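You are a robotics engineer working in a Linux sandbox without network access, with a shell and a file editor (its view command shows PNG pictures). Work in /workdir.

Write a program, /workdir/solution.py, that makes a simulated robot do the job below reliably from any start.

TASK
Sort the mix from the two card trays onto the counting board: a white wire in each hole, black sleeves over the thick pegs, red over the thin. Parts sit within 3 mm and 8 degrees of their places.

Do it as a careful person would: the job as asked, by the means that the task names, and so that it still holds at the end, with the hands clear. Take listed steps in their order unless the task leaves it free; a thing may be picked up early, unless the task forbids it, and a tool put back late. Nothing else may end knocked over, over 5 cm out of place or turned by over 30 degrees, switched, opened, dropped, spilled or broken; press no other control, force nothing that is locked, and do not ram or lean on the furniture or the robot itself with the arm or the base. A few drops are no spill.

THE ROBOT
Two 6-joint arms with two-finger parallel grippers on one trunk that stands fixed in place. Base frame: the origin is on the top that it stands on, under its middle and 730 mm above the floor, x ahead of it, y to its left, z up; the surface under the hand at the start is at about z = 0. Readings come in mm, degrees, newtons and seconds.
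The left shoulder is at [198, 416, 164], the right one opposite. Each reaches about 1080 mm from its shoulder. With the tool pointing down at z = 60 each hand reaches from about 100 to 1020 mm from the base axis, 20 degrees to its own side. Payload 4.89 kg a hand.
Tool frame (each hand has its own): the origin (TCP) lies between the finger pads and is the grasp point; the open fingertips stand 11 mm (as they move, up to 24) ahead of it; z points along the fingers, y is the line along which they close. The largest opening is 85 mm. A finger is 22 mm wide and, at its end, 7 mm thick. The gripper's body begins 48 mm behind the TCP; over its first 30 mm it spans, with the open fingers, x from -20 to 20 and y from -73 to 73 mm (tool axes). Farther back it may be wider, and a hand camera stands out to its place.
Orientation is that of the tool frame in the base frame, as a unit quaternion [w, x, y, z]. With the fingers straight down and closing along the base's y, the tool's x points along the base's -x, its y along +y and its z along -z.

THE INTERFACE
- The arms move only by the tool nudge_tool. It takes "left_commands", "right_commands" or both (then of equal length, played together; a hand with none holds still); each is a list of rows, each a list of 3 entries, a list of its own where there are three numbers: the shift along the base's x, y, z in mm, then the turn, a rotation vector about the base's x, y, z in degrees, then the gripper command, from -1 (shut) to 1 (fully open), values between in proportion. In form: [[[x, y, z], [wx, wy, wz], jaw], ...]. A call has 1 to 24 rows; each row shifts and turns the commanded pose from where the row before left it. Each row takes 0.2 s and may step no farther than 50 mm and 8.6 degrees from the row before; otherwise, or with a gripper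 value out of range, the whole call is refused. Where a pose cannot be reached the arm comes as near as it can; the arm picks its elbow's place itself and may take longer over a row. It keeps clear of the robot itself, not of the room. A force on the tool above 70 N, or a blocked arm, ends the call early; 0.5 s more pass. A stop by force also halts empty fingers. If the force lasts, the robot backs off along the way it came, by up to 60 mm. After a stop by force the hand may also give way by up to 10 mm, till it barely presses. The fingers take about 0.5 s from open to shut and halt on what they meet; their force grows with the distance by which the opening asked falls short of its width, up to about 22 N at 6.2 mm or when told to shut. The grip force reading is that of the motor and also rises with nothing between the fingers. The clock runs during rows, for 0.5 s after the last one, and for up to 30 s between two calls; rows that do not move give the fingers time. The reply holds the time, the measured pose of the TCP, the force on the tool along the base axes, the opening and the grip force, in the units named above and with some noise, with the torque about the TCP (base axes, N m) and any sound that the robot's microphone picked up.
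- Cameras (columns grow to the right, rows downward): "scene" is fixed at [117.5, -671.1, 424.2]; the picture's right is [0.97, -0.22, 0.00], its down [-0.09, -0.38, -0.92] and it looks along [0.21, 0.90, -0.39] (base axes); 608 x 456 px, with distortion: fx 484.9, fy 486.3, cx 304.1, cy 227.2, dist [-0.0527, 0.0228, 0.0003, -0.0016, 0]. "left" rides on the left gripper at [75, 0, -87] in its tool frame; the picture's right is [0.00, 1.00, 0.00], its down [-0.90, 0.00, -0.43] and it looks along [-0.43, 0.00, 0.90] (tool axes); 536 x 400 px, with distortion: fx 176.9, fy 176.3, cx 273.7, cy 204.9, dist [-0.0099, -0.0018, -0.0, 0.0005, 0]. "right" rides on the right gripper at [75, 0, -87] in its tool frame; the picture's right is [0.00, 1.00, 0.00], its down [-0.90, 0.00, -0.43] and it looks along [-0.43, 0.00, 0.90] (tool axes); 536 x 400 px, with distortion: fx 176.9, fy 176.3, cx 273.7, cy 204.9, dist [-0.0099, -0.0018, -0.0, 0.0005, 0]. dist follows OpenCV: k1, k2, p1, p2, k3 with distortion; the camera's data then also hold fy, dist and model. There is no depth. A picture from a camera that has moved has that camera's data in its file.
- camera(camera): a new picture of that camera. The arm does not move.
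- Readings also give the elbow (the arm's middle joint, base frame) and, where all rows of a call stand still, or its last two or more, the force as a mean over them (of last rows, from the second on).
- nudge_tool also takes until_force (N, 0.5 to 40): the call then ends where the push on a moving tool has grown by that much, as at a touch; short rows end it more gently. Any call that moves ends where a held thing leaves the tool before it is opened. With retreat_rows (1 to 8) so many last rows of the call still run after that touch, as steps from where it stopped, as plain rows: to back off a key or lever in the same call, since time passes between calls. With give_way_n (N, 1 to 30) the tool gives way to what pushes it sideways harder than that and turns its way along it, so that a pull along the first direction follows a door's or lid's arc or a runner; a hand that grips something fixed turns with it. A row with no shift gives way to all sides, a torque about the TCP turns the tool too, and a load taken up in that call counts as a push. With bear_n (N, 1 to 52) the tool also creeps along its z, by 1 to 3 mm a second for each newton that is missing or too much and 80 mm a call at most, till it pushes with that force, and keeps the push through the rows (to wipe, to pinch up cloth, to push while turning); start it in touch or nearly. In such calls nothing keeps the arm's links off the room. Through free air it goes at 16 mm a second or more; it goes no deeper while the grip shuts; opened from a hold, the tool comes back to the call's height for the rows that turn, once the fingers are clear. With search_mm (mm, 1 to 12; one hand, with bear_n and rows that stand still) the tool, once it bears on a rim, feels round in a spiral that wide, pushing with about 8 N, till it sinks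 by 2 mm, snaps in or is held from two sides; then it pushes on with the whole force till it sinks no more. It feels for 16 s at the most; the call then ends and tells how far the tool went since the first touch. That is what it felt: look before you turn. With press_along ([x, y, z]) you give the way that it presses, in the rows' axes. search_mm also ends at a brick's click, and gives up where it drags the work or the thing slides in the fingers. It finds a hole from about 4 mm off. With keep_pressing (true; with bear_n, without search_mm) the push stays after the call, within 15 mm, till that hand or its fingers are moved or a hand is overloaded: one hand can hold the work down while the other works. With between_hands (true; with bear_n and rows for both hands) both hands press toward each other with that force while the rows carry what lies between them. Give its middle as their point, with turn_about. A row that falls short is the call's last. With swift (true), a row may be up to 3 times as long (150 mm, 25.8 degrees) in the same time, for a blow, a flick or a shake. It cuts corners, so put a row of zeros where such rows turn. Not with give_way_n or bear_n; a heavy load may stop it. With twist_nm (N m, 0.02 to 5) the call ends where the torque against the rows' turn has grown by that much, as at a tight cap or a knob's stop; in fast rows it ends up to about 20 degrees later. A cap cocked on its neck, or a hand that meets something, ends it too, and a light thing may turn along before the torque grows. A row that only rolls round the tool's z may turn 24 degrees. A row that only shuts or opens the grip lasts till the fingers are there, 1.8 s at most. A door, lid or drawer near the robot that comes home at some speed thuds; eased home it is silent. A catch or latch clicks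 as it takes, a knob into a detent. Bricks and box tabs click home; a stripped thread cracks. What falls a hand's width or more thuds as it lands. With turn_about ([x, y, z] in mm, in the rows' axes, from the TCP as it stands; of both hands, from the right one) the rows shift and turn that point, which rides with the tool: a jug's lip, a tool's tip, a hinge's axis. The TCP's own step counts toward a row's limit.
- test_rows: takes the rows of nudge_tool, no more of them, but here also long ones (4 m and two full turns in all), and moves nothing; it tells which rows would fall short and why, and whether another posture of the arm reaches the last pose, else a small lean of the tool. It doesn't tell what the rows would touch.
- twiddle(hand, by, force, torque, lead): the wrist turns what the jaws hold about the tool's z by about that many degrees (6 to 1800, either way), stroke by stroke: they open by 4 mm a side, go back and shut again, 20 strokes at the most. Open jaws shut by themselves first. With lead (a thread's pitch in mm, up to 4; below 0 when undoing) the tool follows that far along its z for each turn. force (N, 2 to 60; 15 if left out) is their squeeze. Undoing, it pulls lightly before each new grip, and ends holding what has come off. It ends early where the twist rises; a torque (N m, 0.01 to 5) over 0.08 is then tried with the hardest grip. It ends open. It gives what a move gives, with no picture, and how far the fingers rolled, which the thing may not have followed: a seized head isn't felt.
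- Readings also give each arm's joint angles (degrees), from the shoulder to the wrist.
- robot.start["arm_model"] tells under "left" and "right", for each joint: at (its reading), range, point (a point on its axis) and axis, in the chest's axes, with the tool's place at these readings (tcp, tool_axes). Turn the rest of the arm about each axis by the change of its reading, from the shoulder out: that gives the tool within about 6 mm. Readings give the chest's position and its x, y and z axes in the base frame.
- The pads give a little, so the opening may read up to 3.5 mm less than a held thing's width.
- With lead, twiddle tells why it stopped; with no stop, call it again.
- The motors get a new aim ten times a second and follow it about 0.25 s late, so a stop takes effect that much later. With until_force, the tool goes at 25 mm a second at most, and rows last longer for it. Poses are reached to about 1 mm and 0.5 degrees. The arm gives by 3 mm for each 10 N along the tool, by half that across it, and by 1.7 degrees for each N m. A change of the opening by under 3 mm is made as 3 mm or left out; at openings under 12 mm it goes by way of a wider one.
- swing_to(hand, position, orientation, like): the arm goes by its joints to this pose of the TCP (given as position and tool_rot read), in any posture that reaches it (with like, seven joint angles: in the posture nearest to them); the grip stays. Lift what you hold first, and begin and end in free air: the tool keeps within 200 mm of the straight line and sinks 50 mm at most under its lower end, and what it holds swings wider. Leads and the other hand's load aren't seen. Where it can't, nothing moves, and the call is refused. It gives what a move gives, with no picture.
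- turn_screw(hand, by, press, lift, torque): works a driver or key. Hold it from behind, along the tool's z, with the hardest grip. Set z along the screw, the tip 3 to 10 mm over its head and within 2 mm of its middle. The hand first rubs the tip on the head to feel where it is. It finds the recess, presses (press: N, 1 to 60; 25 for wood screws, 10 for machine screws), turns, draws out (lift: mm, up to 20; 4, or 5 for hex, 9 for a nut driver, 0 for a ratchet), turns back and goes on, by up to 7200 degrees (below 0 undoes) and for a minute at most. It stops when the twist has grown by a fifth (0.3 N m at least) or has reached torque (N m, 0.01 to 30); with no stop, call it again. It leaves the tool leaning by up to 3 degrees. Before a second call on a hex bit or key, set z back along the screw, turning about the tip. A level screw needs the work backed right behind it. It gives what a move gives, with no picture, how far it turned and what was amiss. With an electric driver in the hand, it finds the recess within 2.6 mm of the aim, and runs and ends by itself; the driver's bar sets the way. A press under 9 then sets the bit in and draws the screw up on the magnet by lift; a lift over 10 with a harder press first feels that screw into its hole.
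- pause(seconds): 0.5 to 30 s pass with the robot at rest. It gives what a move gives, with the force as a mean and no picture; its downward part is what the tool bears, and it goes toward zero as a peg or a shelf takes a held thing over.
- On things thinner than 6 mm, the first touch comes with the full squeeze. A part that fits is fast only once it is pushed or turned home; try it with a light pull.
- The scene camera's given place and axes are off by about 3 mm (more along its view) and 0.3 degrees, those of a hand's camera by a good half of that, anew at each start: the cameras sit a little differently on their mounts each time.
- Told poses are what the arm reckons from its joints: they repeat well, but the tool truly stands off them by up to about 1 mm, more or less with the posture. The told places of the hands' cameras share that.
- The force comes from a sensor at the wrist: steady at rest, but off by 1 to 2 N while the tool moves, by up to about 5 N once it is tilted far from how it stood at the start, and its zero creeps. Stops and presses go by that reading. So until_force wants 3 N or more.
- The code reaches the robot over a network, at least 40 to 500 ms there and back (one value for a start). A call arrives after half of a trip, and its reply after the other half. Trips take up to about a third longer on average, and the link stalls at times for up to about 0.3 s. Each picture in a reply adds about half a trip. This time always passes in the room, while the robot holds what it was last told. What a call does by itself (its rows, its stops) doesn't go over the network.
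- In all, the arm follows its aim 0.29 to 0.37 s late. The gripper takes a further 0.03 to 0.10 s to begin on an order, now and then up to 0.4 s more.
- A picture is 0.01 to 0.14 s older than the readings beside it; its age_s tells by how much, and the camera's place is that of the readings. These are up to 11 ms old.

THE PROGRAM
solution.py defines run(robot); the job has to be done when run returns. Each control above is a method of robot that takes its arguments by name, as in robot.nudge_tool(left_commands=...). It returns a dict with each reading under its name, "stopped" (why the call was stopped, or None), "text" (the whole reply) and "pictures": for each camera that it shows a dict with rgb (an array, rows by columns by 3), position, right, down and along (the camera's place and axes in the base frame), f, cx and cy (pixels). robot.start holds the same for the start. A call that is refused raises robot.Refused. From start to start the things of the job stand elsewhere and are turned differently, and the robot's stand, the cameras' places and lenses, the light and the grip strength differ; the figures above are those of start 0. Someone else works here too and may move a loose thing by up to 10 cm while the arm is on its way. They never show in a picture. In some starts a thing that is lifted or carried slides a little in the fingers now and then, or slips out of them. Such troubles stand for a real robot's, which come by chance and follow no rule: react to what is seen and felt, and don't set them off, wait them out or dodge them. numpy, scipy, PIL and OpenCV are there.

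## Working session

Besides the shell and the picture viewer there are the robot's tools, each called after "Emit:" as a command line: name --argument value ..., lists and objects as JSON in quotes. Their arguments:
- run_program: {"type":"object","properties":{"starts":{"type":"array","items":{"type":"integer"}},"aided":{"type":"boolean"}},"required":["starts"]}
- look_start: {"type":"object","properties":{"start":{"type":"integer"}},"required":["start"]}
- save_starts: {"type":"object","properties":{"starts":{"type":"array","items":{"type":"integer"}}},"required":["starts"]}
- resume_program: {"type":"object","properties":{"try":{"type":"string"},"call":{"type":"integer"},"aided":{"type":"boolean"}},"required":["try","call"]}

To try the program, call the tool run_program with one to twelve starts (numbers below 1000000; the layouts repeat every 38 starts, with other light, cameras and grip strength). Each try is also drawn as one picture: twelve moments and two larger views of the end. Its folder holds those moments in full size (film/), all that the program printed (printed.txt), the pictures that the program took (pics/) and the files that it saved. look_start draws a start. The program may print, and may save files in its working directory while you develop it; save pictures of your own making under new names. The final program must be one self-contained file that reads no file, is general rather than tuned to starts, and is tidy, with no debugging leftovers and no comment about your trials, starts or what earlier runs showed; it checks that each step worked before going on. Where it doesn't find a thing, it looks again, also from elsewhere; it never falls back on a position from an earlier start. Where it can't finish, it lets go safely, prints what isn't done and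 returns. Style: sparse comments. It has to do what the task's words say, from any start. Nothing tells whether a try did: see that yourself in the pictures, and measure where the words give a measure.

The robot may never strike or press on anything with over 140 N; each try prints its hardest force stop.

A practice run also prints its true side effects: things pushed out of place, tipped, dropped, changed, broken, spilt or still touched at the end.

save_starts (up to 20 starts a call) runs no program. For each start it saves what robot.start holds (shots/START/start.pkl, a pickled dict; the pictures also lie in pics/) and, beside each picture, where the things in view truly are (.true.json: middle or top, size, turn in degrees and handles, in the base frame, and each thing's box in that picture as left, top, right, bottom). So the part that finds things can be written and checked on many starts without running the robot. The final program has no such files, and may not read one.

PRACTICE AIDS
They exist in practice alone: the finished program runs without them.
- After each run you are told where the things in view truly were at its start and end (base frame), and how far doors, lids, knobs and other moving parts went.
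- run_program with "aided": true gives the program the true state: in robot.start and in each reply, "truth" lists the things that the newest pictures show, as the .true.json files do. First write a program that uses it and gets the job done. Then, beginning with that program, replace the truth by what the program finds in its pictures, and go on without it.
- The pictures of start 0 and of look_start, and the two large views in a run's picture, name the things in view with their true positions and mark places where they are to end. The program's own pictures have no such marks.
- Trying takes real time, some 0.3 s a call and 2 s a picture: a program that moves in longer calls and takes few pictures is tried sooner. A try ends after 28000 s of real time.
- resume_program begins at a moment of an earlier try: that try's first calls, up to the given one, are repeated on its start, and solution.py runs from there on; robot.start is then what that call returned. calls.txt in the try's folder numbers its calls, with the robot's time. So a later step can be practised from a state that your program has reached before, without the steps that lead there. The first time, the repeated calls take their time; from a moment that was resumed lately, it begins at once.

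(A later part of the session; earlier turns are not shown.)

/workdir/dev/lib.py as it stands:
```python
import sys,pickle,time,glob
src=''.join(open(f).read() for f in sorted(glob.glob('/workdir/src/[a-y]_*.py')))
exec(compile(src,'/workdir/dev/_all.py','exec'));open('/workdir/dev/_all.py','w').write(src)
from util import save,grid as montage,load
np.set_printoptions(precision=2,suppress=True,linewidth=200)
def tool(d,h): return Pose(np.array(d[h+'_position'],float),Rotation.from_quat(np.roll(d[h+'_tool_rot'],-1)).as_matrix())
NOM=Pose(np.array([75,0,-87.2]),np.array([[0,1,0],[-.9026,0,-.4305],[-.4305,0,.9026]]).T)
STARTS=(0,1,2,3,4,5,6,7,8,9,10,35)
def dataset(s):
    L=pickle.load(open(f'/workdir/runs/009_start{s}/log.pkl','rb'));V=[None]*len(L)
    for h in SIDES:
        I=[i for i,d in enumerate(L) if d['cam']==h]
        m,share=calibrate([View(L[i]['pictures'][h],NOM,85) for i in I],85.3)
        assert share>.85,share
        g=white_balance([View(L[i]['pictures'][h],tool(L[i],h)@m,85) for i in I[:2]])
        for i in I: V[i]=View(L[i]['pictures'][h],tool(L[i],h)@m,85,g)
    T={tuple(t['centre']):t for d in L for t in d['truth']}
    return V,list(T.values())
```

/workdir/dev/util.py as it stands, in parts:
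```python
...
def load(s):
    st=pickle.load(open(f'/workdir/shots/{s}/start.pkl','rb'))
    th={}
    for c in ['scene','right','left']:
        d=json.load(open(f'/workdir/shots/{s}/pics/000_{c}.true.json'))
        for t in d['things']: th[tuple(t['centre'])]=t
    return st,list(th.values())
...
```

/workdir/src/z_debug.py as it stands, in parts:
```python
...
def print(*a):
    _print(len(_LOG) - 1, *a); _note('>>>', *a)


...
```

```bash
cd /workdir/runs; for s in 1 2 3; do echo == $s; grep -v 'white' 017_start$s/notes.txt | grep -E 'PICK|>>>' | cut -c1-170; done; cd ../dev; python - <<'E'
from lib import *
for s,I in ((1,(238,239,240,241,242)),(2,(162,163,164,165,210,211,212)),(3,(170,171,183,184,185,221,222,223))):
    L,V=pickle.load(open(f'../runs/017_start{s}/log.pkl','rb'))
    for i in I:
        n,kw,o,st=L[i]
        if n!='nudge_tool': continue
        h='left' if 'left_commands' in kw else 'right'
        T=[t for t in o['truth'] if 'black' in t['name'] and np.linalg.norm(np.array(t['centre'])-o[h+'_position'])<60]
        print(s,i,st[0],o[h+'_position'],o[h+'_gripper_width'],o[h+'_grip_force'],o[h+'_force'],[(t['centre'],t['tilt']) for t in T],o['stopped'])
E
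```

```text
== 1
[168 287s] PICK r black [ 210. -180.   10.] az -126 lean 34 hold 8 w 9.7 explained=0.73 error=0.05 truth-est(tool) [-1.56  0.37  1.17] tilt 89
[196 331s] PICK r black [ 235. -117.   10.] az -89 lean 34 hold 8 w 10.0 explained=0.77 error=0.07 truth-est(tool) [-2.22 -0.53  1.34] tilt 91
[216 366s] PICK r black [ 372. -134.   10.] az 32 lean 34 hold 8 w 10.5 explained=0.71 error=0.17 truth-est(tool) [-2.82 -0.2   1.55] tilt 91
[239 406s] PICK l black [377. 436.  10.] az -105 lean 34 hold 8 w 9.2 explained=0.78 error=0.25 
[239 406s] >>> the fingers missed the black sleeve
[253 429s] PICK l black [244. 534.  10.] az -122 lean 34 hold 8 w 8.1 explained=0.78 error=0.26 
[253 429s] >>> the fingers missed the black sleeve
[270 456s] PICK l black [372. 468.  10.] az 168 lean 34 hold 8 w 10.5 explained=0.71 error=0.55 truth-est(tool) [-3.02  0.52  2.31] tilt 90
[292 491s] PICK l black [376. 566.  10.] az 111 lean 34 hold 8 w 10.0 explained=0.81 error=0.85 truth-est(tool) [-1.35  0.8   1.51] tilt 89
[304 512s] >>> no grasp black sleeve
[314 526s] PICK l red s [242. 457.   8.] az 126 lean 34 hold 5 w 7.6 explained=0.88 error=0.55 truth-est(tool) [ 1.23  0.32 -0.43] tilt 90
[339 572s] PICK l red s [377. 502.   8.] az -129 lean 34 hold 5 w 7.3 explained=0.88 error=0.24 truth-est(tool) [ 0.86  0.7  -0.37] tilt 90
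[363 612s] PICK r red s [264. -56.   8.] az 47 lean 28 hold 5 w 7.6 explained=0.86 error=0.14 truth-est(tool) [ 1.13 -0.34 -0.95] tilt 90
[384 648s] PICK r red s [ 344. -207.    8.] az -64 lean 34 hold 5 w 7.6 explained=0.92 error=0.14 truth-est(tool) [ 0.67 -0.25 -0.1 ] tilt 90
[398 675s] >>> real 308 cpu 42
== 2
[163 289s] PICK l black [488. 450.  10.] az 55 lean 34 hold 8 w 9.2 explained=0.68 error=-0.06 
[163 289s] >>> the fingers missed the black sleeve
[177 311s] PICK l black [406. 594.  10.] az -144 lean 34 hold 8 w 9.2 explained=0.78 error=-0.55 
[177 311s] >>> the fingers missed the black sleeve
[193 336s] PICK l black [539. 572.  10.] az 89 lean 34 hold 8 w 10.0 explained=0.72 error=-0.17 truth-est(tool) [-2.9  -0.14  1.18] tilt 88
[211 369s] PICK l black [580. 433.   6.] az 27 lean 34 hold 8 w 10.8 explained=0.74 error=0.03 
[211 369s] >>> something slipped in the left hand
[213 370s] >>> Traceback (most recent call last):
[213 370s] >>> real 176 cpu 29
== 3
[171 331s] PICK r black [ 251. -208.   10.] az -90 lean 34 hold 8 w 9.2 explained=0.75 error=0.07 
[171 331s] >>> the fingers missed the black sleeve
[184 353s] PICK r black [363. -77.  10.] az -119 lean 34 hold 8 w 9.2 explained=0.74 error=-0.23 
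[184 353s] >>> something slipped in the right hand
[200 380s] PICK r black [ 267. -206.   10.] az -173 lean 34 hold 8 w 10.0 explained=0.8 error=-0.16 truth-est(tool) [-4.84 -0.4   2.99] tilt 89
[222 427s] PICK r black [ 239. -142.   10.] az -54 lean 34 hold 8 w 10.4 explained=0.87 error=-0.04 
[222 427s] >>> something slipped in the right hand
[235 448s] PICK r black [373. -87.  10.] az -100 lean 34 hold 8 w 9.2 explained=0.73 error=0.06 
[235 448s] >>> the fingers missed the black sleeve
[248 469s] PICK r black [ 238. -141.   10.] az -52 lean 34 hold 8 w 9.2 explained=0.87 error=-0.06 
[248 469s] >>> the fingers missed the black sleeve
[263 494s] PICK r black [231. -69.  10.] az 171 lean 34 hold 8 w 9.6 explained=0.53 error=-0.34 truth-est(tool) [-2.87 -0.08 -3.84] tilt 71
[289 552s] PICK l black [341. 581.  10.] az -144 lean 34 hold 8 w 9.2 explained=0.83 error=0.48 
[289 552s] >>> the fingers missed the black sleeve
[303 577s] PICK l black [474. 557.  10.] az 89 lean 34 hold 8 w 10.0 explained=0.74 error=0.84 
[303 577s] >>> something slipped in the left hand
[316 599s] PICK l black [423. 437.  10.] az -130 lean 34 hold 8 w 9.2 explained=0.75 error=0.63 
[316 599s] >>> the fingers missed the black sleeve
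[323 612s] PICK l black [536. 518.   6.] az 121 lean 34 hold 8 w 19.6 explained=0.29 
[323 612s] >>> the black sleeve isn't where it was
[336 634s] PICK l black [557. 414.   6.] az -17 lean 34 hold 8 w 9.2 explained=0.87 error=1.24 
[336 634s] >>> the fingers missed the black sleeve
[352 660s] PICK l red s [447. 497.   8.] az -154 lean 39 hold 5 w 7.5 explained=0.84 error=0.81 truth-est(tool) [ 2.29 -0.63  0.16] tilt 89
[401 751s] PICK r red s [ 375. -155.    8.] az 149 lean 34 hold 5 w 7.5 explained=0.84 error=-0.24 truth-est(tool) [ 1.51 -0.19 -1.  ] tilt 90
[425 797s] PICK r red s [220. -75.   8.] az -102 lean 34 hold 5 w 7.5 explained=0.9 error=0.06 truth-est(tool) [-0.13 -0.38 -0.74] tilt 89
[438 826s] >>> no grasp red sleeve
[440 829s] >>> real 373 cpu 56
1 238 ('pick', 1146) [379.9, 446.2, 31.4] 20.0 0.0 [0.4, 0.9, 0.1] [([376.0, 435.0, 10.0], 90)] None
1 239 ('pick', 1149) [379.1, 446.8, 31.4] 9.2 6.5 [0.8, 0.9, 0.0] [([375.0, 434.0, 10.0], 90)] None
1 241 ('recover', 1215) [379.5, 445.8, 56.4] 9.2 7.5 [0.7, 1.5, 0.0] [([376.0, 433.0, 35.0], 90)] None
2 162 ('pick', 1146) [482.6, 441.2, 31.0] 20.0 0.1 [-1.5, -0.6, 0.6] [([489.0, 451.0, 10.0], 90)] None
2 163 ('pick', 1149) [482.6, 441.3, 31.1] 9.2 7.1 [-1.3, -0.5, 0.9] [([490.0, 452.0, 10.0], 90)] None
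2 165 ('recover', 1215) [482.3, 441.3, 55.3] 9.2 7.5 [-1.3, -1.2, -0.9] [([490.0, 452.0, 34.0], 90)] None
2 210 ('pick', 1146) [570.9, 428.5, 27.0] 19.6 0.0 [-1.0, -1.8, -0.4] [([582.0, 434.0, 6.0], 90)] None
2 211 ('pick', 1149) [570.8, 428.5, 27.2] 10.8 1.3 [-0.9, -1.8, 0.0] [([582.0, 433.0, 6.0], 90)] stopped in row 3 (left hand): the held thing left the tool; the commanded pose is now the measured one
3 170 ('pick', 1146) [251.9, -197.2, 30.8] 20.0 0.1 [0.5, -0.9, -0.6] [([250.0, -209.0, 10.0], 90)] None
3 171 ('pick', 1149) [251.9, -197.2, 30.6] 9.2 8.4 [0.7, -1.0, -0.4] [([252.0, -210.0, 10.0], 90)] None
3 183 ('pick', 1146) [367.8, -67.7, 31.0] 19.6 0.0 [0.5, -1.5, -0.4] [([361.0, -78.0, 9.0], 90)] None
3 184 ('pick', 1149) [367.9, -67.7, 31.2] 9.2 13.5 [0.4, -1.2, -0.5] [([362.0, -78.0, 10.0], 90)] stopped in row 3 (right hand): the held thing left the tool; the commanded pose is now the measured one
3 221 ('pick', 1146) [232.5, -133.1, 31.0] 19.6 0.0 [0.2, -0.5, -0.1] [([239.0, -143.0, 10.0], 90)] None
3 222 ('pick', 1149) [232.6, -133.0, 30.7] 10.4 2.5 [-0.3, -0.7, 1.4] [([240.0, -143.0, 10.0], 90)] stopped in row 3 (right hand): the held thing left the tool; the commanded pose is now the measured one
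```

```bash
cd /workdir/runs; grep -h -i -A1 'grip' 005_start0/printed.txt 006_start0/printed.txt | cut -c1-140 | head -40; cd ../dev; python - <<'E'
from lib import *
for s in (0,1,2,3):
    L,V=pickle.load(open(f'../runs/017_start{s}/log.pkl','rb'))
    seq=[]
    for i,(n,kw,o,st) in enumerate(L):
        if n!='nudge_tool': continue
        h='left' if 'left_commands' in kw else 'right'
        ask=(kw[h+'_commands'][0][2]+1)*42.5
        if abs(ask-9)<.1: seq.append(f"{o[h+'_gripper_width']}/{o[h+'_grip_force']:.0f}"+('!' if 'left the' in (o['stopped'] or '') else ''))
        elif seq: print(s,i,h[0],' '.join(seq));seq=[]
E
```

```text
0 183 r 9.7/6 9.7/6 9.7/6 9.7/6 9.7/6 9.7/6 9.7/5 9.7/6
0 206 r 10.5/2 10.5/3 10.5/3 10.5/3 10.5/3 10.5/3 10.5/3 10.5/3 10.5/3 10.5/3 10.5/3
0 226 r 10.0/4 10.0/3 10.0/4 10.0/3 10.0/3 10.0/4 10.0/4 10.0/4
0 257 l 9.7/6 9.7/6 9.7/7 9.7/6 9.7/6 9.7/7 9.2/7 9.2/6 9.2/6 9.2/6 9.2/6 10.5/8 11.1/9 11.1/9 11.1/10 11.1/10 11.1/10
0 294 l 9.7/6 9.7/6 9.7/6 9.7/6 9.7/6 9.7/7 9.7/6 9.7/6 9.7/6 9.7/6 9.7/6 9.7/6 9.7/6 9.7/7 9.7/6 11.1/9 11.6/10 11.6/10 11.6/11 11.6/11 11.6/11 11.6/7 11.6/6 11.6/7
0 315 l 10.0/3 10.0/3 10.0/2 10.0/2 10.0/2 10.0/3 10.0/3 10.0/2 10.0/2
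1 184 r 9.7/6 9.7/6 9.7/6 9.7/6 9.7/6 9.7/6 9.7/6 9.7/6 9.7/7 11.1/4 11.6/5 11.6/7 11.6/6 11.6/6 11.6/6 11.6/6
1 204 r 10.0/4 10.0/4 10.0/4 10.0/4 10.0/4 10.0/3 10.0/3 9.7/3
1 227 r 10.5/2 10.5/3 10.5/3 10.5/3 10.5/2 10.5/3 10.5/3 10.5/2 10.5/2 10.5/3 10.5/2
1 245 l 9.2/6 9.2/8 9.2/6
1 260 l 8.1/17 8.1/16 8.1/16 8.1/16
1 280 l 10.5/3 10.5/3 10.5/2 10.5/3 10.5/3 10.5/2 10.5/2 10.5/3 10.5/3 10.5/3
1 302 l 10.0/3 10.0/3 10.5/4 10.0/3 10.0/4 10.0/4 10.0/3 10.0/3 10.0/4 10.5/4
2 169 l 9.2/7 9.2/8 9.2/7
2 184 l 9.2/7 9.2/6 9.2/6 9.2/6
2 201 l 10.0/4 10.0/4 10.0/4 10.0/4 10.0/4 10.0/4 10.0/4 10.0/4
3 177 r 9.2/8 9.2/8 9.2/8
3 190 r 9.2/14! 8.8/12 8.8/12
3 212 r 10.0/4 10.0/4 10.0/4 10.0/4 10.0/4 10.0/5 10.0/4 10.0/4 10.0/4 10.0/3 10.0/4 10.0/4
3 228 r 10.4/2! 8.8/0 8.8/0
3 241 r 9.2/8 9.2/7 9.2/7
3 254 r 9.2/7 9.2/7 9.2/7
3 276 r 9.6/8 9.6/7 9.6/7 9.6/8 9.6/8 9.6/8 9.6/7 9.6/8 9.6/7 9.2/7 9.2/8 9.2/7 9.2/7
3 296 l 9.2/8 9.2/8 9.2/9 9.2/9
3 309 l 10.0/4! 10.0/3 10.0/4
3 322 l 9.2/8 9.2/8 9.2/7
3 342 l 9.2/9 9.2/10 9.2/9
```

```bash
cd /workdir; ls; wc -l src/*.py; cat dev/build.sh; cat src/a_geometry.py src/b_things.py
```

```text
__pycache__
dev
pics
runs
shots
solution.py
src
start0
v
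  150 src/a_geometry.py
   44 src/b_things.py
  384 src/c_vision.py
  218 src/d_room.py
  126 src/e_hand.py
  325 src/f_job.py
  129 src/z_debug.py
 1376 total
#!/bin/sh
# build.sh [final]
cd /workdir
if [ "$1" = final ]; then cat src/[a-y]_*.py > solution.py; else cat src/[a-z]_*.py > solution.py; fi
python -m py_compile solution.py && wc -l solution.py
"""Sort wires and sleeves from two card trays onto the counting board."""
from contextlib import suppress
from dataclasses import dataclass
from itertools import product

import cv2
import numpy as np
from scipy import ndimage
from scipy.optimize import least_squares
from scipy.spatial.transform import Rotation
from scipy.special import ndtr

X, Y, Z = np.eye(3)
SIDES = ("left", "right")


def turn(vector):
    return Rotation.from_rotvec(vector, degrees=True).as_matrix()


def turn_between(old, new):
    return Rotation.from_matrix(new @ np.swapaxes(old, -1, -2)).as_rotvec(degrees=True)


def unit(v):
    return v / np.linalg.norm(v, axis=-1, keepdims=True)


def heading(azimuth):
    return turn(azimuth * Z)[:, 0]


def azimuth_of(v):
    return np.degrees(np.arctan2(v[1], v[0]))


def leaning(azimuth, lean):
    """Tool axes with the fingers leaning toward azimuth; lean > 0 puts the camera underneath."""
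    return turn(azimuth * Z) @ turn(-lean * Y) @ np.diag([-1.0, 1.0, -1.0])


@dataclass
class Pose:
    p: np.ndarray
    R: np.ndarray

    def __call__(self, points):
        return np.asarray(points, float) @ self.R.T + self.p

    def local(self, points):
        return (np.asarray(points, float) - self.p) @ self.R

    def moved(self, shift):
        return Pose(self.p + shift, self.R)

    def __matmul__(self, other):
        return Pose(self(other.p), self.R @ other.R)

    def inverse(self):
        return Pose(-self.p @ self.R, self.R.T)

    def nudged(self, change):
        """Shifted by change[:3] and turned about its own origin by change[3:]."""
        return Pose(self.p + change[:3], turn(change[3:]) @ self.R)


def flat(x, y, yaw, z=0.0):
    return Pose(np.array([x, y, z], float), turn(yaw * Z))


# ---------------------------------------------------------------- arm model

SHOULDER = np.array([60.0, -420.0, 164.0])
MIRROR = {"right": np.array([1.0, 1.0, 1.0]), "left": np.array([1.0, -1.0, 1.0])}
UPPER_ARM, FOREARM, WRIST_SIDE, WRIST_LINK, HAND = 425.0, 392.0, 134.0, 100.0, 242.0
JOINT_RANGE = np.radians([[-160, -50, 15, -55, 20, -171], [160, 100, 157.5, 235, 160, 171]])
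PAD_CORNER = np.array([11.0, 0.0, 24.0])


def inverse(side, pose):
    """Joint angles (elbow up) of a tool pose, or None if it is out of reach."""
    m = MIRROR[side]
    x, z = pose.R[:, 0] * m, pose.R[:, 2] * m
    wrist = pose.p * m - HAND * z - SHOULDER
    radius = np.hypot(*wrist[:2])
    if radius <= WRIST_SIDE:
        return None
    pan = np.arctan2(wrist[1], wrist[0]) - np.arcsin(WRIST_SIDE / radius)
    out, across = np.array([[np.cos(pan), np.sin(pan), 0], [-np.sin(pan), np.cos(pan), 0]])
    pitch = np.arctan2(-z @ out, -z[2])
    link = out * np.cos(pitch) - Z * np.sin(pitch)
    a, b = (wrist - WRIST_LINK * link) @ np.array([out, Z]).T
    cosine = (a * a + b * b - UPPER_ARM**2 - FOREARM**2) / (2 * UPPER_ARM * FOREARM)
    if abs(cosine) >= 1:
        return None
    elbow = np.arccos(cosine)
    lift = np.arctan2(a, b) - np.arctan2(FOREARM * np.sin(elbow), UPPER_ARM + FOREARM * cosine)
    roll = np.arctan2(-x @ np.cross(z, link), -x @ link)
    return np.array([pan, lift, elbow, lift + elbow - pitch, np.arccos(z @ across), roll])


def in_range(q):
    return q is not None and bool(np.all((q > JOINT_RANGE[0]) & (q < JOINT_RANGE[1])))


def forward(side, q):
    """For rows of joint angles: tool places, tool axes and the centres of the arm's spheres."""
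    q = np.atleast_2d(q).T[..., None]
    out = np.cos(q[0]) * X + np.sin(q[0]) * Y
    across = np.cos(q[0]) * Y - np.sin(q[0]) * X
    pitch = q[1] + q[2] - q[3]
    shoulder = SHOULDER + 0 * out
    elbow = shoulder + UPPER_ARM * (np.sin(q[1]) * out + np.cos(q[1]) * Z)
    end = elbow + FOREARM * (np.sin(q[1] + q[2]) * out + np.cos(q[1] + q[2]) * Z)
    link = np.cos(pitch) * out - np.sin(pitch) * Z
    z = np.cos(q[4]) * across - np.sin(q[4]) * (np.cos(pitch) * Z + np.sin(pitch) * out)
    x = -np.cos(q[5]) * link - np.sin(q[5]) * np.cross(z, link)
    bend = end + WRIST_SIDE * across
    wrist = bend + WRIST_LINK * link
    tubes = [(shoulder - 140 * Z, shoulder + 20 * Z),
             (shoulder + 38 * across, shoulder + 158 * across),
             (shoulder + 138 * across, elbow + 138 * across),
             (elbow + 27 * across, elbow + 147 * across),
             (elbow + 7 * across, end + 7 * across),
             (end - 13 * across, bend),
             (bend - 10 * link, wrist + 10 * link),
             (wrist - 20 * z, wrist + 110 * z)]
    m = MIRROR[side]
    centres = np.concatenate([np.linspace(a, b, n, axis=1) for (a, b), n in zip(tubes, TUBE_COUNTS)], 1)
    return (wrist + HAND * z) * m, np.stack([x * m, np.cross(z * m, x * m), z * m], -1), centres * m


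TUBE_COUNTS = [5, 4, 12, 4, 14, 5, 5, 6]
TUBE_RADII = np.repeat([65.0, 60, 52, 56, 40, 41, 41, 41], TUBE_COUNTS)
TUBE = np.repeat(np.arange(8), TUBE_COUNTS)


def hand_spheres(width):
    """Spheres (x, y, z, radius) that cover the nearly shut gripper and its camera, in tool axes."""
    half = width / 2
    finger = [(x, half + y, z, 0.5) for y in (0.5, 6.5) for x, z in
              [(x, 23.5) for x in np.linspace(-10.5, 10.5, 8)]
              + [(x, z) for x in (-10.5, 10.5) for z in (20, 16, 11, 5, -2, -10)]]
    finger += [(x, half + 9, z, 4) for x in (-7, 0, 7) for z in (16, 10, 3, -5)]
    finger += [(x, half + y, -20, 9) for x in (-6, 6) for y in (9, 22)]
    finger += [(x, half + 10, z, 9) for x in (-11, 11) for z in (-36, -50, -65, -80)]
    finger += [(0, y, z, 14) for y, z in ((half + 28, -34), (half / 2 + 38, -47), (half / 2 + 48, -62), (40, -80))]
    body = [(0, 0, -70, 22), (0, 0, -105, 40), (-42, -9, -95, 17), (-42, 9, -95, 17), (-42, 0, -110, 22),
            (82, 0, -98, 22), (60, 0, -112, 12), (45, 0, -122, 12)]
    return np.array(finger + [(x, -y, z, r) for x, y, z, r in finger] + body, float)


# ---------------------------------------------------------------- the things

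BOARD_HALF, BOARD_TOP, STRIP_FRONT, STRIP_TOP = np.array([77.0, 135.0]), 14.0, 49.0, 34.0
LABELS = [(-66.0, -52.0), (-14.0, 0.0)]
TRAY_HALF, TRAY_FLOOR, TRAY_RIM = np.array([108.0, 117.5]), 4.0, 20.0
RAIL_OFFSET, RAIL_HALF, RAIL_TOP = 17.0, np.array([3.0, 100.0]), 12.0
CARD_WIDTH, CARD_DEPTH, CARD_HEIGHT, CARD_LEAN = 420.0, 193.0, 265.0, 28.0


@dataclass(frozen=True)
class Kind:
    name: str
    length: float
    radius: float
    row: float      # of its places, in board axes
    count: int
    mouth: float    # height of the hole's rim or the peg's tip
    depth: float    # how far past that to put it before letting go
    squeeze: float  # opening to ask for when holding it
    holds: tuple    # distances from its upper end at which to take it

    @property
    def opening(self):
        return 2 * self.radius + 8.5


WIRE = Kind("white wire", 58, 1.2, row=63, count=6, mouth=STRIP_TOP, depth=13, squeeze=0, holds=(23, 26, 20, 29, 16))
BLACK = Kind("black sleeve", 29, 5.75, row=9, count=6, mouth=34.5, depth=9, squeeze=9, holds=(8,))
RED = Kind("red sleeve", 23, 3.75, row=-41, count=4, mouth=30, depth=9, squeeze=0, holds=(5,))
KINDS = (WIRE, BLACK, RED)


@dataclass(eq=False)
class Part:
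    kind: Kind
    centre: np.ndarray
    axis: np.ndarray
    misses: int = 0

    @property
    def tip(self):
        return self.centre + self.axis * self.kind.length / 2
```

```bash
cd /workdir; cat src/c_vision.py
```

```text
# ---------------------------------------------------------------- vision

# Outlines of the gripper in a hand camera's picture (right half, as slopes from the optical axis).
SHUT_OUTLINE = [(0, 0.06), (0.19, 0.06), (0.33, 0.26), (1.42, 0.92), (1.42, 1.3), (0, 1.3)]
OPEN_OUTLINE = [(0, 0.6), (0.3, 0.6), (0.3, 0.1), (0.54, 0.1), (0.7, 0.35), (1.6, 0.9), (1.6, 1.3), (0, 1.3)]


class View:
    """A picture, white-balanced, with the pose of the camera that took it."""

    def __init__(self, picture, pose, opening, balance=1.0):
        self.rgb = (picture["rgb"] * balance).astype(np.float32)
        self.pose = pose
        self.focal = np.array([picture["f"], picture.get("fy", picture["f"])])
        self.middle = np.array([picture["cx"], picture["cy"]]) - 0.5
        self.distortion = picture.get("dist", np.zeros(5))
        half = np.array(OPEN_OUTLINE if opening > 30 else SHUT_OUTLINE)
        outline = np.r_[half, half[::-1] * [-1, 1]] * self.focal + self.middle
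        self.free = cv2.fillPoly(np.ones(self.rgb.shape[:2], np.float32), [outline.astype(np.int32)], 0)

    def hide(self, spheres):
        """Leave out the pixels that these spheres cover."""
        rows, columns = self.free.shape
        slopes = (level_grid((2, 2), (columns, rows), 0, 4)[..., :2] - self.middle) / self.focal
        rays = unit(np.dstack([slopes, np.ones(slopes.shape[:2])]))
        centres = self.pose.local(spheres[:, :3])
        tangent = np.sqrt(np.maximum((centres**2).sum(1) - (spheres[:, 3] + 10) ** 2, 1))
        covered = (rays @ centres.T > tangent).any(2).T
        self.free[cv2.resize(np.uint8(covered), (columns, rows), interpolation=cv2.INTER_NEAREST) > 0] = 0

    def project(self, points):
        c = self.pose.local(points)
        depth = np.maximum(c[..., 2], 1e-3)
        x, y = np.clip(c[..., 0] / depth, -2.2, 2.2), np.clip(c[..., 1] / depth, -2.2, 2.2)
        k1, k2, p1, p2, k3 = self.distortion
        r2 = x * x + y * y
        gain = 1 + r2 * (k1 + r2 * (k2 + r2 * k3))
        bent = [x * gain + 2 * p1 * x * y + p2 * (r2 + 2 * x * x), y * gain + 2 * p2 * x * y + p1 * (r2 + 2 * y * y)]
        return np.stack(bent, -1) * self.focal + self.middle

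    def sees(self, points):
        return sample(self.free, self.project(points)) > 0.99

    def look(self, points):
        """Colours at these points, and which of them are in the picture and clear of the gripper."""
        pixels = self.project(points)
        return sample(self.rgb, pixels), sample(self.free, pixels) > 0.99


def sample(image, pixels):
    grid = np.asarray(pixels, np.float32).reshape(-1, pixels.shape[-2] if pixels.ndim > 1 else 1, 2)
    values = cv2.remap(image, grid, None, cv2.INTER_LINEAR)
    return values.reshape(pixels.shape[:-1] + image.shape[2:])


def level_grid(low, high, height, step):
    x, y = np.meshgrid(np.arange(low[0], high[0], step), np.arange(low[1], high[1], step), indexing="ij")
    return np.stack([x, y, np.full(x.shape, float(height))], -1)


def white_balance(views):
    """Gains that make the bench top grey."""
    grid = level_grid((100, -300), (550, 700), 0, 10)
    colours = np.concatenate([rgb[seen] for rgb, seen in (view.look(grid) for view in views)])
    colours = colours[(colours[:, 2] > np.median(colours[:, 2])) & (colours.max(1) < 252)]
    tint = np.median(colours / colours.mean(1, keepdims=True), axis=0)
    return 1 / tint


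def edge_points(edges, spacing):
    """Points along edges (start, end, way to the bright side), with those directions."""
    rows = []
    for start, end, bright in np.array(edges, float):
        length = np.linalg.norm(end - start)
        margin = min(2.5, 0.25 * length) / length
        for share in np.linspace(margin, 1 - margin, max(3, int(length / spacing))):
            rows.append((start + share * (end - start), (end - start) / length, bright))
    return np.array(rows).transpose(1, 0, 2)


def brightness(rgb):
    return rgb[..., 1:].mean(-1)


def paleness(rgb):
    return 200 * rgb[..., 2] / (rgb[..., 0] + 5)


def find_edges(view, shade, points, along, bright, reach):
    """The strongest step to bright across each edge point: pixel, normal and whether one was found."""
    pixels = view.project(points)
    tangent = unit(view.project(points + 0.1 * along) - pixels + 1e-9)
    normal = tangent[:, ::-1] * [1, -1]
    normal *= np.sign(((view.project(points + 0.1 * bright) - pixels) * normal).sum(1, keepdims=True))
    steps = np.arange(-reach - 0.75, reach + 0.8, 0.25)
    grey = shade(view.rgb)
    probes = (pixels[:, None, None] + steps[:, None, None] * normal[:, None, None]
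              + np.array([[-1], [0], [1]]) * tangent[:, None, None])
    profile = ndimage.map_coordinates(grey, [probes[..., 1], probes[..., 0]], mode="nearest").mean(2)
    slope = profile[:, 6:] - profile[:, :-6]
    best = slope.argmax(1)
    found = (best > 0) & (best < slope.shape[1] - 1) & (slope.max(1) > 0.07 * profile.max(1) + 2)
    best = best.clip(1, slope.shape[1] - 2)
    before, peak, after = (slope[np.arange(len(best)), best + k] for k in (-1, 0, 1))
    offset = steps[best + 3] + 0.125 * (before - after) / np.minimum(before - 2 * peak + after, -1e-6)
    return pixels + offset[:, None] * normal, normal, found


def fit_edges(sightings, pose, spread, reaches, shade=brightness, masked=True):
    """Move a rigid thing until its edges (in its own axes, per view) meet those in the pictures.

    Returns the new pose and the share of edge points that agree with it."""
    change = np.zeros(6)
    for reach in reaches:
        now = pose.nudged(change)
        matches, tried = [], 0
        for view, (points, along, bright) in sightings:
            pixels, normal, found = find_edges(view, shade, now(points), along @ now.R.T, bright @ now.R.T, reach)
            seen = view.sees(now(points)) | (not masked)
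            tried += seen.sum()
            matches.append((view, points[found & seen], pixels[found & seen], normal[found & seen]))

        def misses(change):
            moved = pose.nudged(change)
            return np.concatenate([((v.project(moved(p)) - px) * n).sum(1) for v, p, px, n in matches])

        def cost(change):
            miss = misses(change) / (0.15 * reach)
            return np.r_[np.sign(miss) * np.sqrt(np.log1p(miss**2)), change / spread]

        change = least_squares(cost, change, x_scale=spread, max_nfev=15).x
    return pose.nudged(change), (np.abs(misses(change)) < 0.6).sum() / max(tried, 30)


def calibrate(views, opening):
    """The camera's pose in tool axes, from where the open fingertips show (views in tool axes)."""
    near, far, edges = 8.9, -10.5, []
    for s in (-1, 1):
        y = s * opening / 2
        edges += [((near, y + s, 0), (near, y + 6 * s, 0), Z), ((near, y, 0), (far, y, 0), Z),
                  ((far, y, 0), (far, y, -14), -s * Y)]
    tips = Pose(11.0 * Z, np.eye(3))
    sightings = [(view, edge_points(edges, 1.5)) for view in views]
    seen, share = fit_edges(sightings, tips, np.array([2, 2, 3, 0.02, 0.02, 0.02]), (5, 2.5, 1.5, 1.5), masked=False)
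    return views[0].pose.moved(tips.p - seen.p), share


def box_outline(eye, low, high, sides):
    """Top edges of a box that stand against a brighter ground, as seen from eye."""
    edges = []
    for axis, sign in sides:
        start, end = np.array([low[0], low[1], high[2]], float), np.array(high, float)
        start[axis] = end[axis] = (high if sign > 0 else low)[axis]
        if sign * (eye[axis] - start[axis]) > 0:
            start[2] = end[2] = low[2]
        edges.append((start, end, sign * np.eye(3)[axis]))
    return edges


def tray_edges(eye):
    sides = [(0, -1), (0, 1), (1, -1), (1, 1)]
    return edge_points(box_outline(eye, [*-TRAY_HALF, 0], [*TRAY_HALF, TRAY_RIM], sides), 6)


def board_edges(eye):
    (x, y), top = BOARD_HALF, BOARD_TOP
    outline = box_outline(eye, [-x, -y, 0], [STRIP_FRONT - 25, y, top], [(0, -1), (1, -1), (1, 1)])
    outline += box_outline(eye, [STRIP_FRONT, -y, 0], [x, y, STRIP_TOP], [(0, 1), (1, -1), (1, 1)])
    edges = [edge for edge in outline if edge[0][2] > 0]
    edges += box_outline(eye, [STRIP_FRONT, -y, top], [x, y, STRIP_TOP], [(0, -1)])
    panels = [[(a, -50, top), (b, -50, top), (b, 50, top), (a, 50, top)] for a, b in LABELS]
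    if STRIP_FRONT - eye[0] > 0.25 * eye[2]:
        panels.append([(STRIP_FRONT, s, z) for s, z in ((-50, 17), (-50, 31), (50, 31), (50, 17))])
    for corners in np.array(panels, float):
        for a, b in zip(corners, np.roll(corners, 1, 0)):
            edges.append((a, b, unit(corners.mean(0) - (a + b) / 2)))
    return edge_points(edges, 4)


def fit_board(views, pose, spread, reaches):
    return fit_edges([(v, board_edges(pose.local(v.pose.p))) for v in views], pose, np.array(spread), reaches)


def fit_tray(views, pose):
    sightings = [(v, tray_edges(pose.local(v.pose.p))) for v in views]
    return fit_edges(sightings, pose, np.array([6, 6, 0.01, 0.01, 0.01, 3]), (4, 2.5, 2), paleness)


def board_tints(x, y):
    tints = np.zeros(x.shape + (2,), np.float32)
    on = (abs(x) < BOARD_HALF[0]) & (abs(y) < BOARD_HALF[1])
    tints[on] = 0.27, 0.12
    tints[on & (x > STRIP_FRONT)] = 0.30, 0.22
    for a, b in LABELS:
        tints[(x > a) & (x < b) & (abs(y) < 50)] = 0.1, 0.05
    return tints, (abs(x) < BOARD_HALF[0] + 16) & (abs(y) < BOARD_HALF[1] + 16)


def tray_tints(x, y):
    on = (abs(x) < TRAY_HALF[0]) & (abs(y) < TRAY_HALF[1])
    return on[..., None] * np.float32([0.18, 0.06]), (abs(x) < TRAY_HALF[0] + 16) & (abs(y) < TRAY_HALF[1] + 16)


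def match_tints(views, template, yaws, count):
    """The best places on the bench for a flat pattern of brown tints."""
    step, half = 5.0, 38
    grid = level_grid((-120, -520), (860, 960), BOARD_TOP, step)
    total, weight = 0, 0
    for view in views:
        rgb, seen = view.look(grid)
        tints = (rgb[..., :1] - rgb[..., [2, 1]]) / (rgb.sum(2, keepdims=True) + 10)
        total, weight = total + tints.clip(0, 0.35) * seen[..., None], weight + seen[..., None]
    tints = np.float32(total / np.maximum(weight, 1))
    around = level_grid([-half * step] * 2, [half * step + 1] * 2, 0, step)
    scores = []
    for yaw in yaws:
        local = flat(0, 0, yaw).local(around)
        pattern, mask = template(local[..., 0], local[..., 1])
        mask = np.float32(mask)[..., None].repeat(2, 2)
        scores.append(-cv2.matchTemplate(tints, pattern, cv2.TM_SQDIFF, mask=mask) / (pattern**2).sum())
    scores, places = np.array(scores), grid[half:-half, half:-half]
    poses = []
    for _ in range(count):
        k, i, j = np.unravel_index(scores.argmax(), scores.shape)
        poses.append(flat(*places[i, j, :2], yaws[k]))
        scores[:, np.linalg.norm(places - places[i, j], axis=2) < 150] = -np.inf
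    return poses


def likeness(rgb, kind):
    """How much each colour looks like the kind of part, against card, wood or the bench top."""
    r, g, b = np.moveaxis(rgb, -1, 0)
    if kind is RED:
        return (r - g) - 0.6 * (g - b)
    if kind is BLACK:
        return 0.6 * b - 1.2 * r
    return 2.5 * (b - 0.6 * r)


def spot_parts(view, kind, low, high, height):
    """Lying parts of one kind in a rectangle of the bench: (strength, centre, axis), strongest first."""
    pad = 40
    grid = level_grid(np.subtract(low, pad), np.add(high, pad), height, 1.0)
    rgb, seen = view.look(grid)
    if not seen.any():
        return []
    score = cv2.GaussianBlur(likeness(rgb, kind) / np.median(rgb[seen][:, 0]), (0, 0), 0.4 + kind.radius / 4)
    score[~seen] = np.nan
    rows, columns = score.shape
    half, flank = kind.length / 2, 1.25 * kind.radius + 3.5
    best = np.zeros((rows - 2 * pad, columns - 2 * pad))
    azimuths = np.zeros_like(best)
    for azimuth in np.arange(0, 180, 4 if kind is WIRE else 12):
        axes = turn(azimuth * Z)[:2, :2]

        def at(along, across):
            i, j = (axes @ [along, across]).round().astype(int) + pad
            return score[i:i + best.shape[0], j:j + best.shape[1]]

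        stations = np.linspace(-1, 1, 5) * (half - 4)
        inside = np.sort([at(s, 0) for s in stations], axis=0)
        around = [sum(at(s, side * flank) for s in stations[::2]) / 3 for side in (-1, 1)]
        around += [at(side * (half + flank - 1), 0) for side in (-1, 1)]
        contrast = np.nan_to_num(inside[:2].mean(0) - np.max(around, axis=0) + 0 * inside[-1])
        azimuths[contrast > best] = azimuth
        best = np.maximum(best, contrast)
    found = []
    while best.max() > 0.12 and len(found) < 20:
        i, j = np.unravel_index(best.argmax(), best.shape)
        found.append((best[i, j], grid[i + pad, j + pad], heading(azimuths[i, j])))
        cv2.circle(best, (int(j), int(i)), 14, 0, -1)
    return found


def outline_distance(view, kind, centre, axis, pixels):
    """Signed distance of pixels from the outline of a part (negative inside)."""
    across = unit(np.cross(axis, centre - view.pose.p))
    angles = np.linspace(0, 2 * np.pi, 20, endpoint=False)[:, None]
    ring = kind.radius * (np.cos(angles) * across + np.sin(angles) * np.cross(axis, across))
    rims = view.project(np.r_[ring + axis * kind.length / 2, ring - axis * kind.length / 2] + centre)
    hull = rims[cv2.convexHull(np.float32(rims), returnPoints=False)[:, 0]]
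    normals = unit((np.roll(hull, -1, 0) - hull)[:, ::-1] * [1, -1] + 1e-12)
    return (pixels @ normals.T - (hull * normals).sum(1)).max(1)


def fit_part(view, kind, place, spread, blurs=(2.0, 0.8)):
    """Fit the outline of a part, whose centre and axis are place(change), to the picture.

    Returns the change, the contrast to the ground and the share of variation that the outline explains."""
    change = np.zeros(len(spread))
    for blur in blurs:
        centre, axis = place(change)
        ends = view.project(centre + np.outer([-0.5, 0.5], axis * kind.length))
        margin = 3 + 2.5 * blur
        size = margin + 2 + 1.5 * kind.radius * view.focal[0] / np.linalg.norm(centre - view.pose.p)
        low, high = np.maximum(ends.min(0) - size, 0), np.minimum(ends.max(0) + size, view.free.shape[::-1])
        pixels = level_grid(low.astype(int), high.astype(int), 0, 1)[..., :2].reshape(-1, 2)
        pixels = pixels[outline_distance(view, kind, centre, axis, pixels) < margin]
        column, row = pixels.astype(int).T
        usable = view.free[row, column] > 0
        if usable.sum() < max(20, 0.6 * len(usable)):
            return change, 0.0, 0.0
        pixels, column, row = pixels[usable], column[usable], row[usable]
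        image = cv2.GaussianBlur(likeness(view.rgb, kind), (0, 0), max(blur - 0.6, 0.1))
        score = image[row, column] / np.percentile(view.rgb[row, column, 0], 75)
        score -= score.mean()

        def explain(change):
            cover = ndtr(-outline_distance(view, kind, *place(change), pixels) / blur)
            cover -= cover.mean()
            contrast = max(cover @ score, 0) / (cover @ cover + 1e-9)
            return contrast, score - contrast * cover

        def cost(change):
            return np.r_[explain(change)[1] / score.std(), change / spread]

        change = least_squares(cost, change, x_scale=spread, max_nfev=15).x
    contrast, rest = explain(change)
    return change, contrast, 1 - rest.var() / score.var()


def fit_lying(view, part, blurs=(2.0, 0.8)):
    def place(change):
        return part.centre + [change[0], change[1], 0], turn(change[2] * Z) @ part.axis

    change, contrast, explained = fit_part(view, part.kind, place, np.array([4.0, 4.0, 15.0]), blurs)
    return Part(part.kind, *place(change)), contrast, explained


def tall_points(first, second):
    """Edge points of whatever stands high on the bench, by stereo between two views."""
    eye = first.pose.p
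    ground = level_grid(eye[:2] - [200, 600], eye[:2] + [900, 600], 0, 4.0)
    heights = eye[2] * (1 - 1 / np.linspace(1, eye[2] / (eye[2] - CARD_HEIGHT), 50))

    def texture(view):
        grey = np.log(view.rgb.mean(2) + 15)
        return np.dstack([cv2.GaussianBlur(grey, (0, 0), 0.9) - cv2.GaussianBlur(grey, (0, 0), 3), view.free])

    def mean(image):
        return cv2.blur(image, (7, 7))

    own, free = np.moveaxis(sample(texture(first), first.project(ground)), -1, 0)
    keep = (mean(own * own) > 0.03**2) & (mean(free) > 0.99)
    image, scores = texture(second), []
    for height in heights:
        other, free = np.moveaxis(sample(image, second.project(eye + (ground - eye) * (1 - height / eye[2]))), -1, 0)
        scores.append((2 * mean(own * other) / (mean(own * own + other * other) + 1e-6) * (mean(free) > 0.99))[keep])
    scores = np.array(scores)
    best, top = scores.argmax(0), scores.max(0)
    rival = np.where(abs(np.arange(len(heights))[:, None] - best) > 3, scores, -1).max(0)
    sure = (top > 0.85) & (rival < top - 0.15) & (heights[best] > 45)
    return eye + (ground[keep][sure] - eye) * (1 - heights[best[sure], None] / eye[2])


def find_card(points, facing):
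    """The middle of the leaning card's foot and its half width (wider where its ends are in doubt)."""
    def depths(yaw):
        return points @ (heading(yaw) - np.tan(np.radians(CARD_LEAN)) * Z)

    yaws, bins = facing + np.arange(-45, 46), np.arange(0, 1000, 3)
    votes = np.array([np.convolve(np.histogram(depths(yaw), bins)[0], [1, 1, 1], "same") for yaw in yaws])
    k, i = np.unravel_index(votes.argmax(), votes.shape)
    if votes.max() < 300:
        return None
    foot = flat(*(bins[i] + 1.5) * heading(yaws[k])[:2], yaws[k])
    sideways = foot.local(points[abs(depths(yaws[k]) - bins[i] - 1.5) < 5])[:, 1]
    middles = np.arange(-900, 900, 5)
    held = (abs(sideways - middles[:, None]) < CARD_WIDTH / 2).sum(1)
    middles = middles[held >= 0.995 * held.max()]
    return Pose(foot(middles.mean() * Y), foot.R), (CARD_WIDTH + np.ptp(middles)) / 2


def never_bare(views, grid):
    """Where on the bench the views show something, but none of them the bare top."""
    shown = bare = np.zeros(grid.shape[:2], bool)
    for view in views:
        rgb, seen = view.look(grid)
        light = rgb.mean(2)
        grey = np.ptp(rgb, axis=2) < 0.18 * light
        shown, bare = shown | seen, bare | (seen & grey & (light > 0.4 * np.median(light[seen & grey])))
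    return shown & ~bare
```

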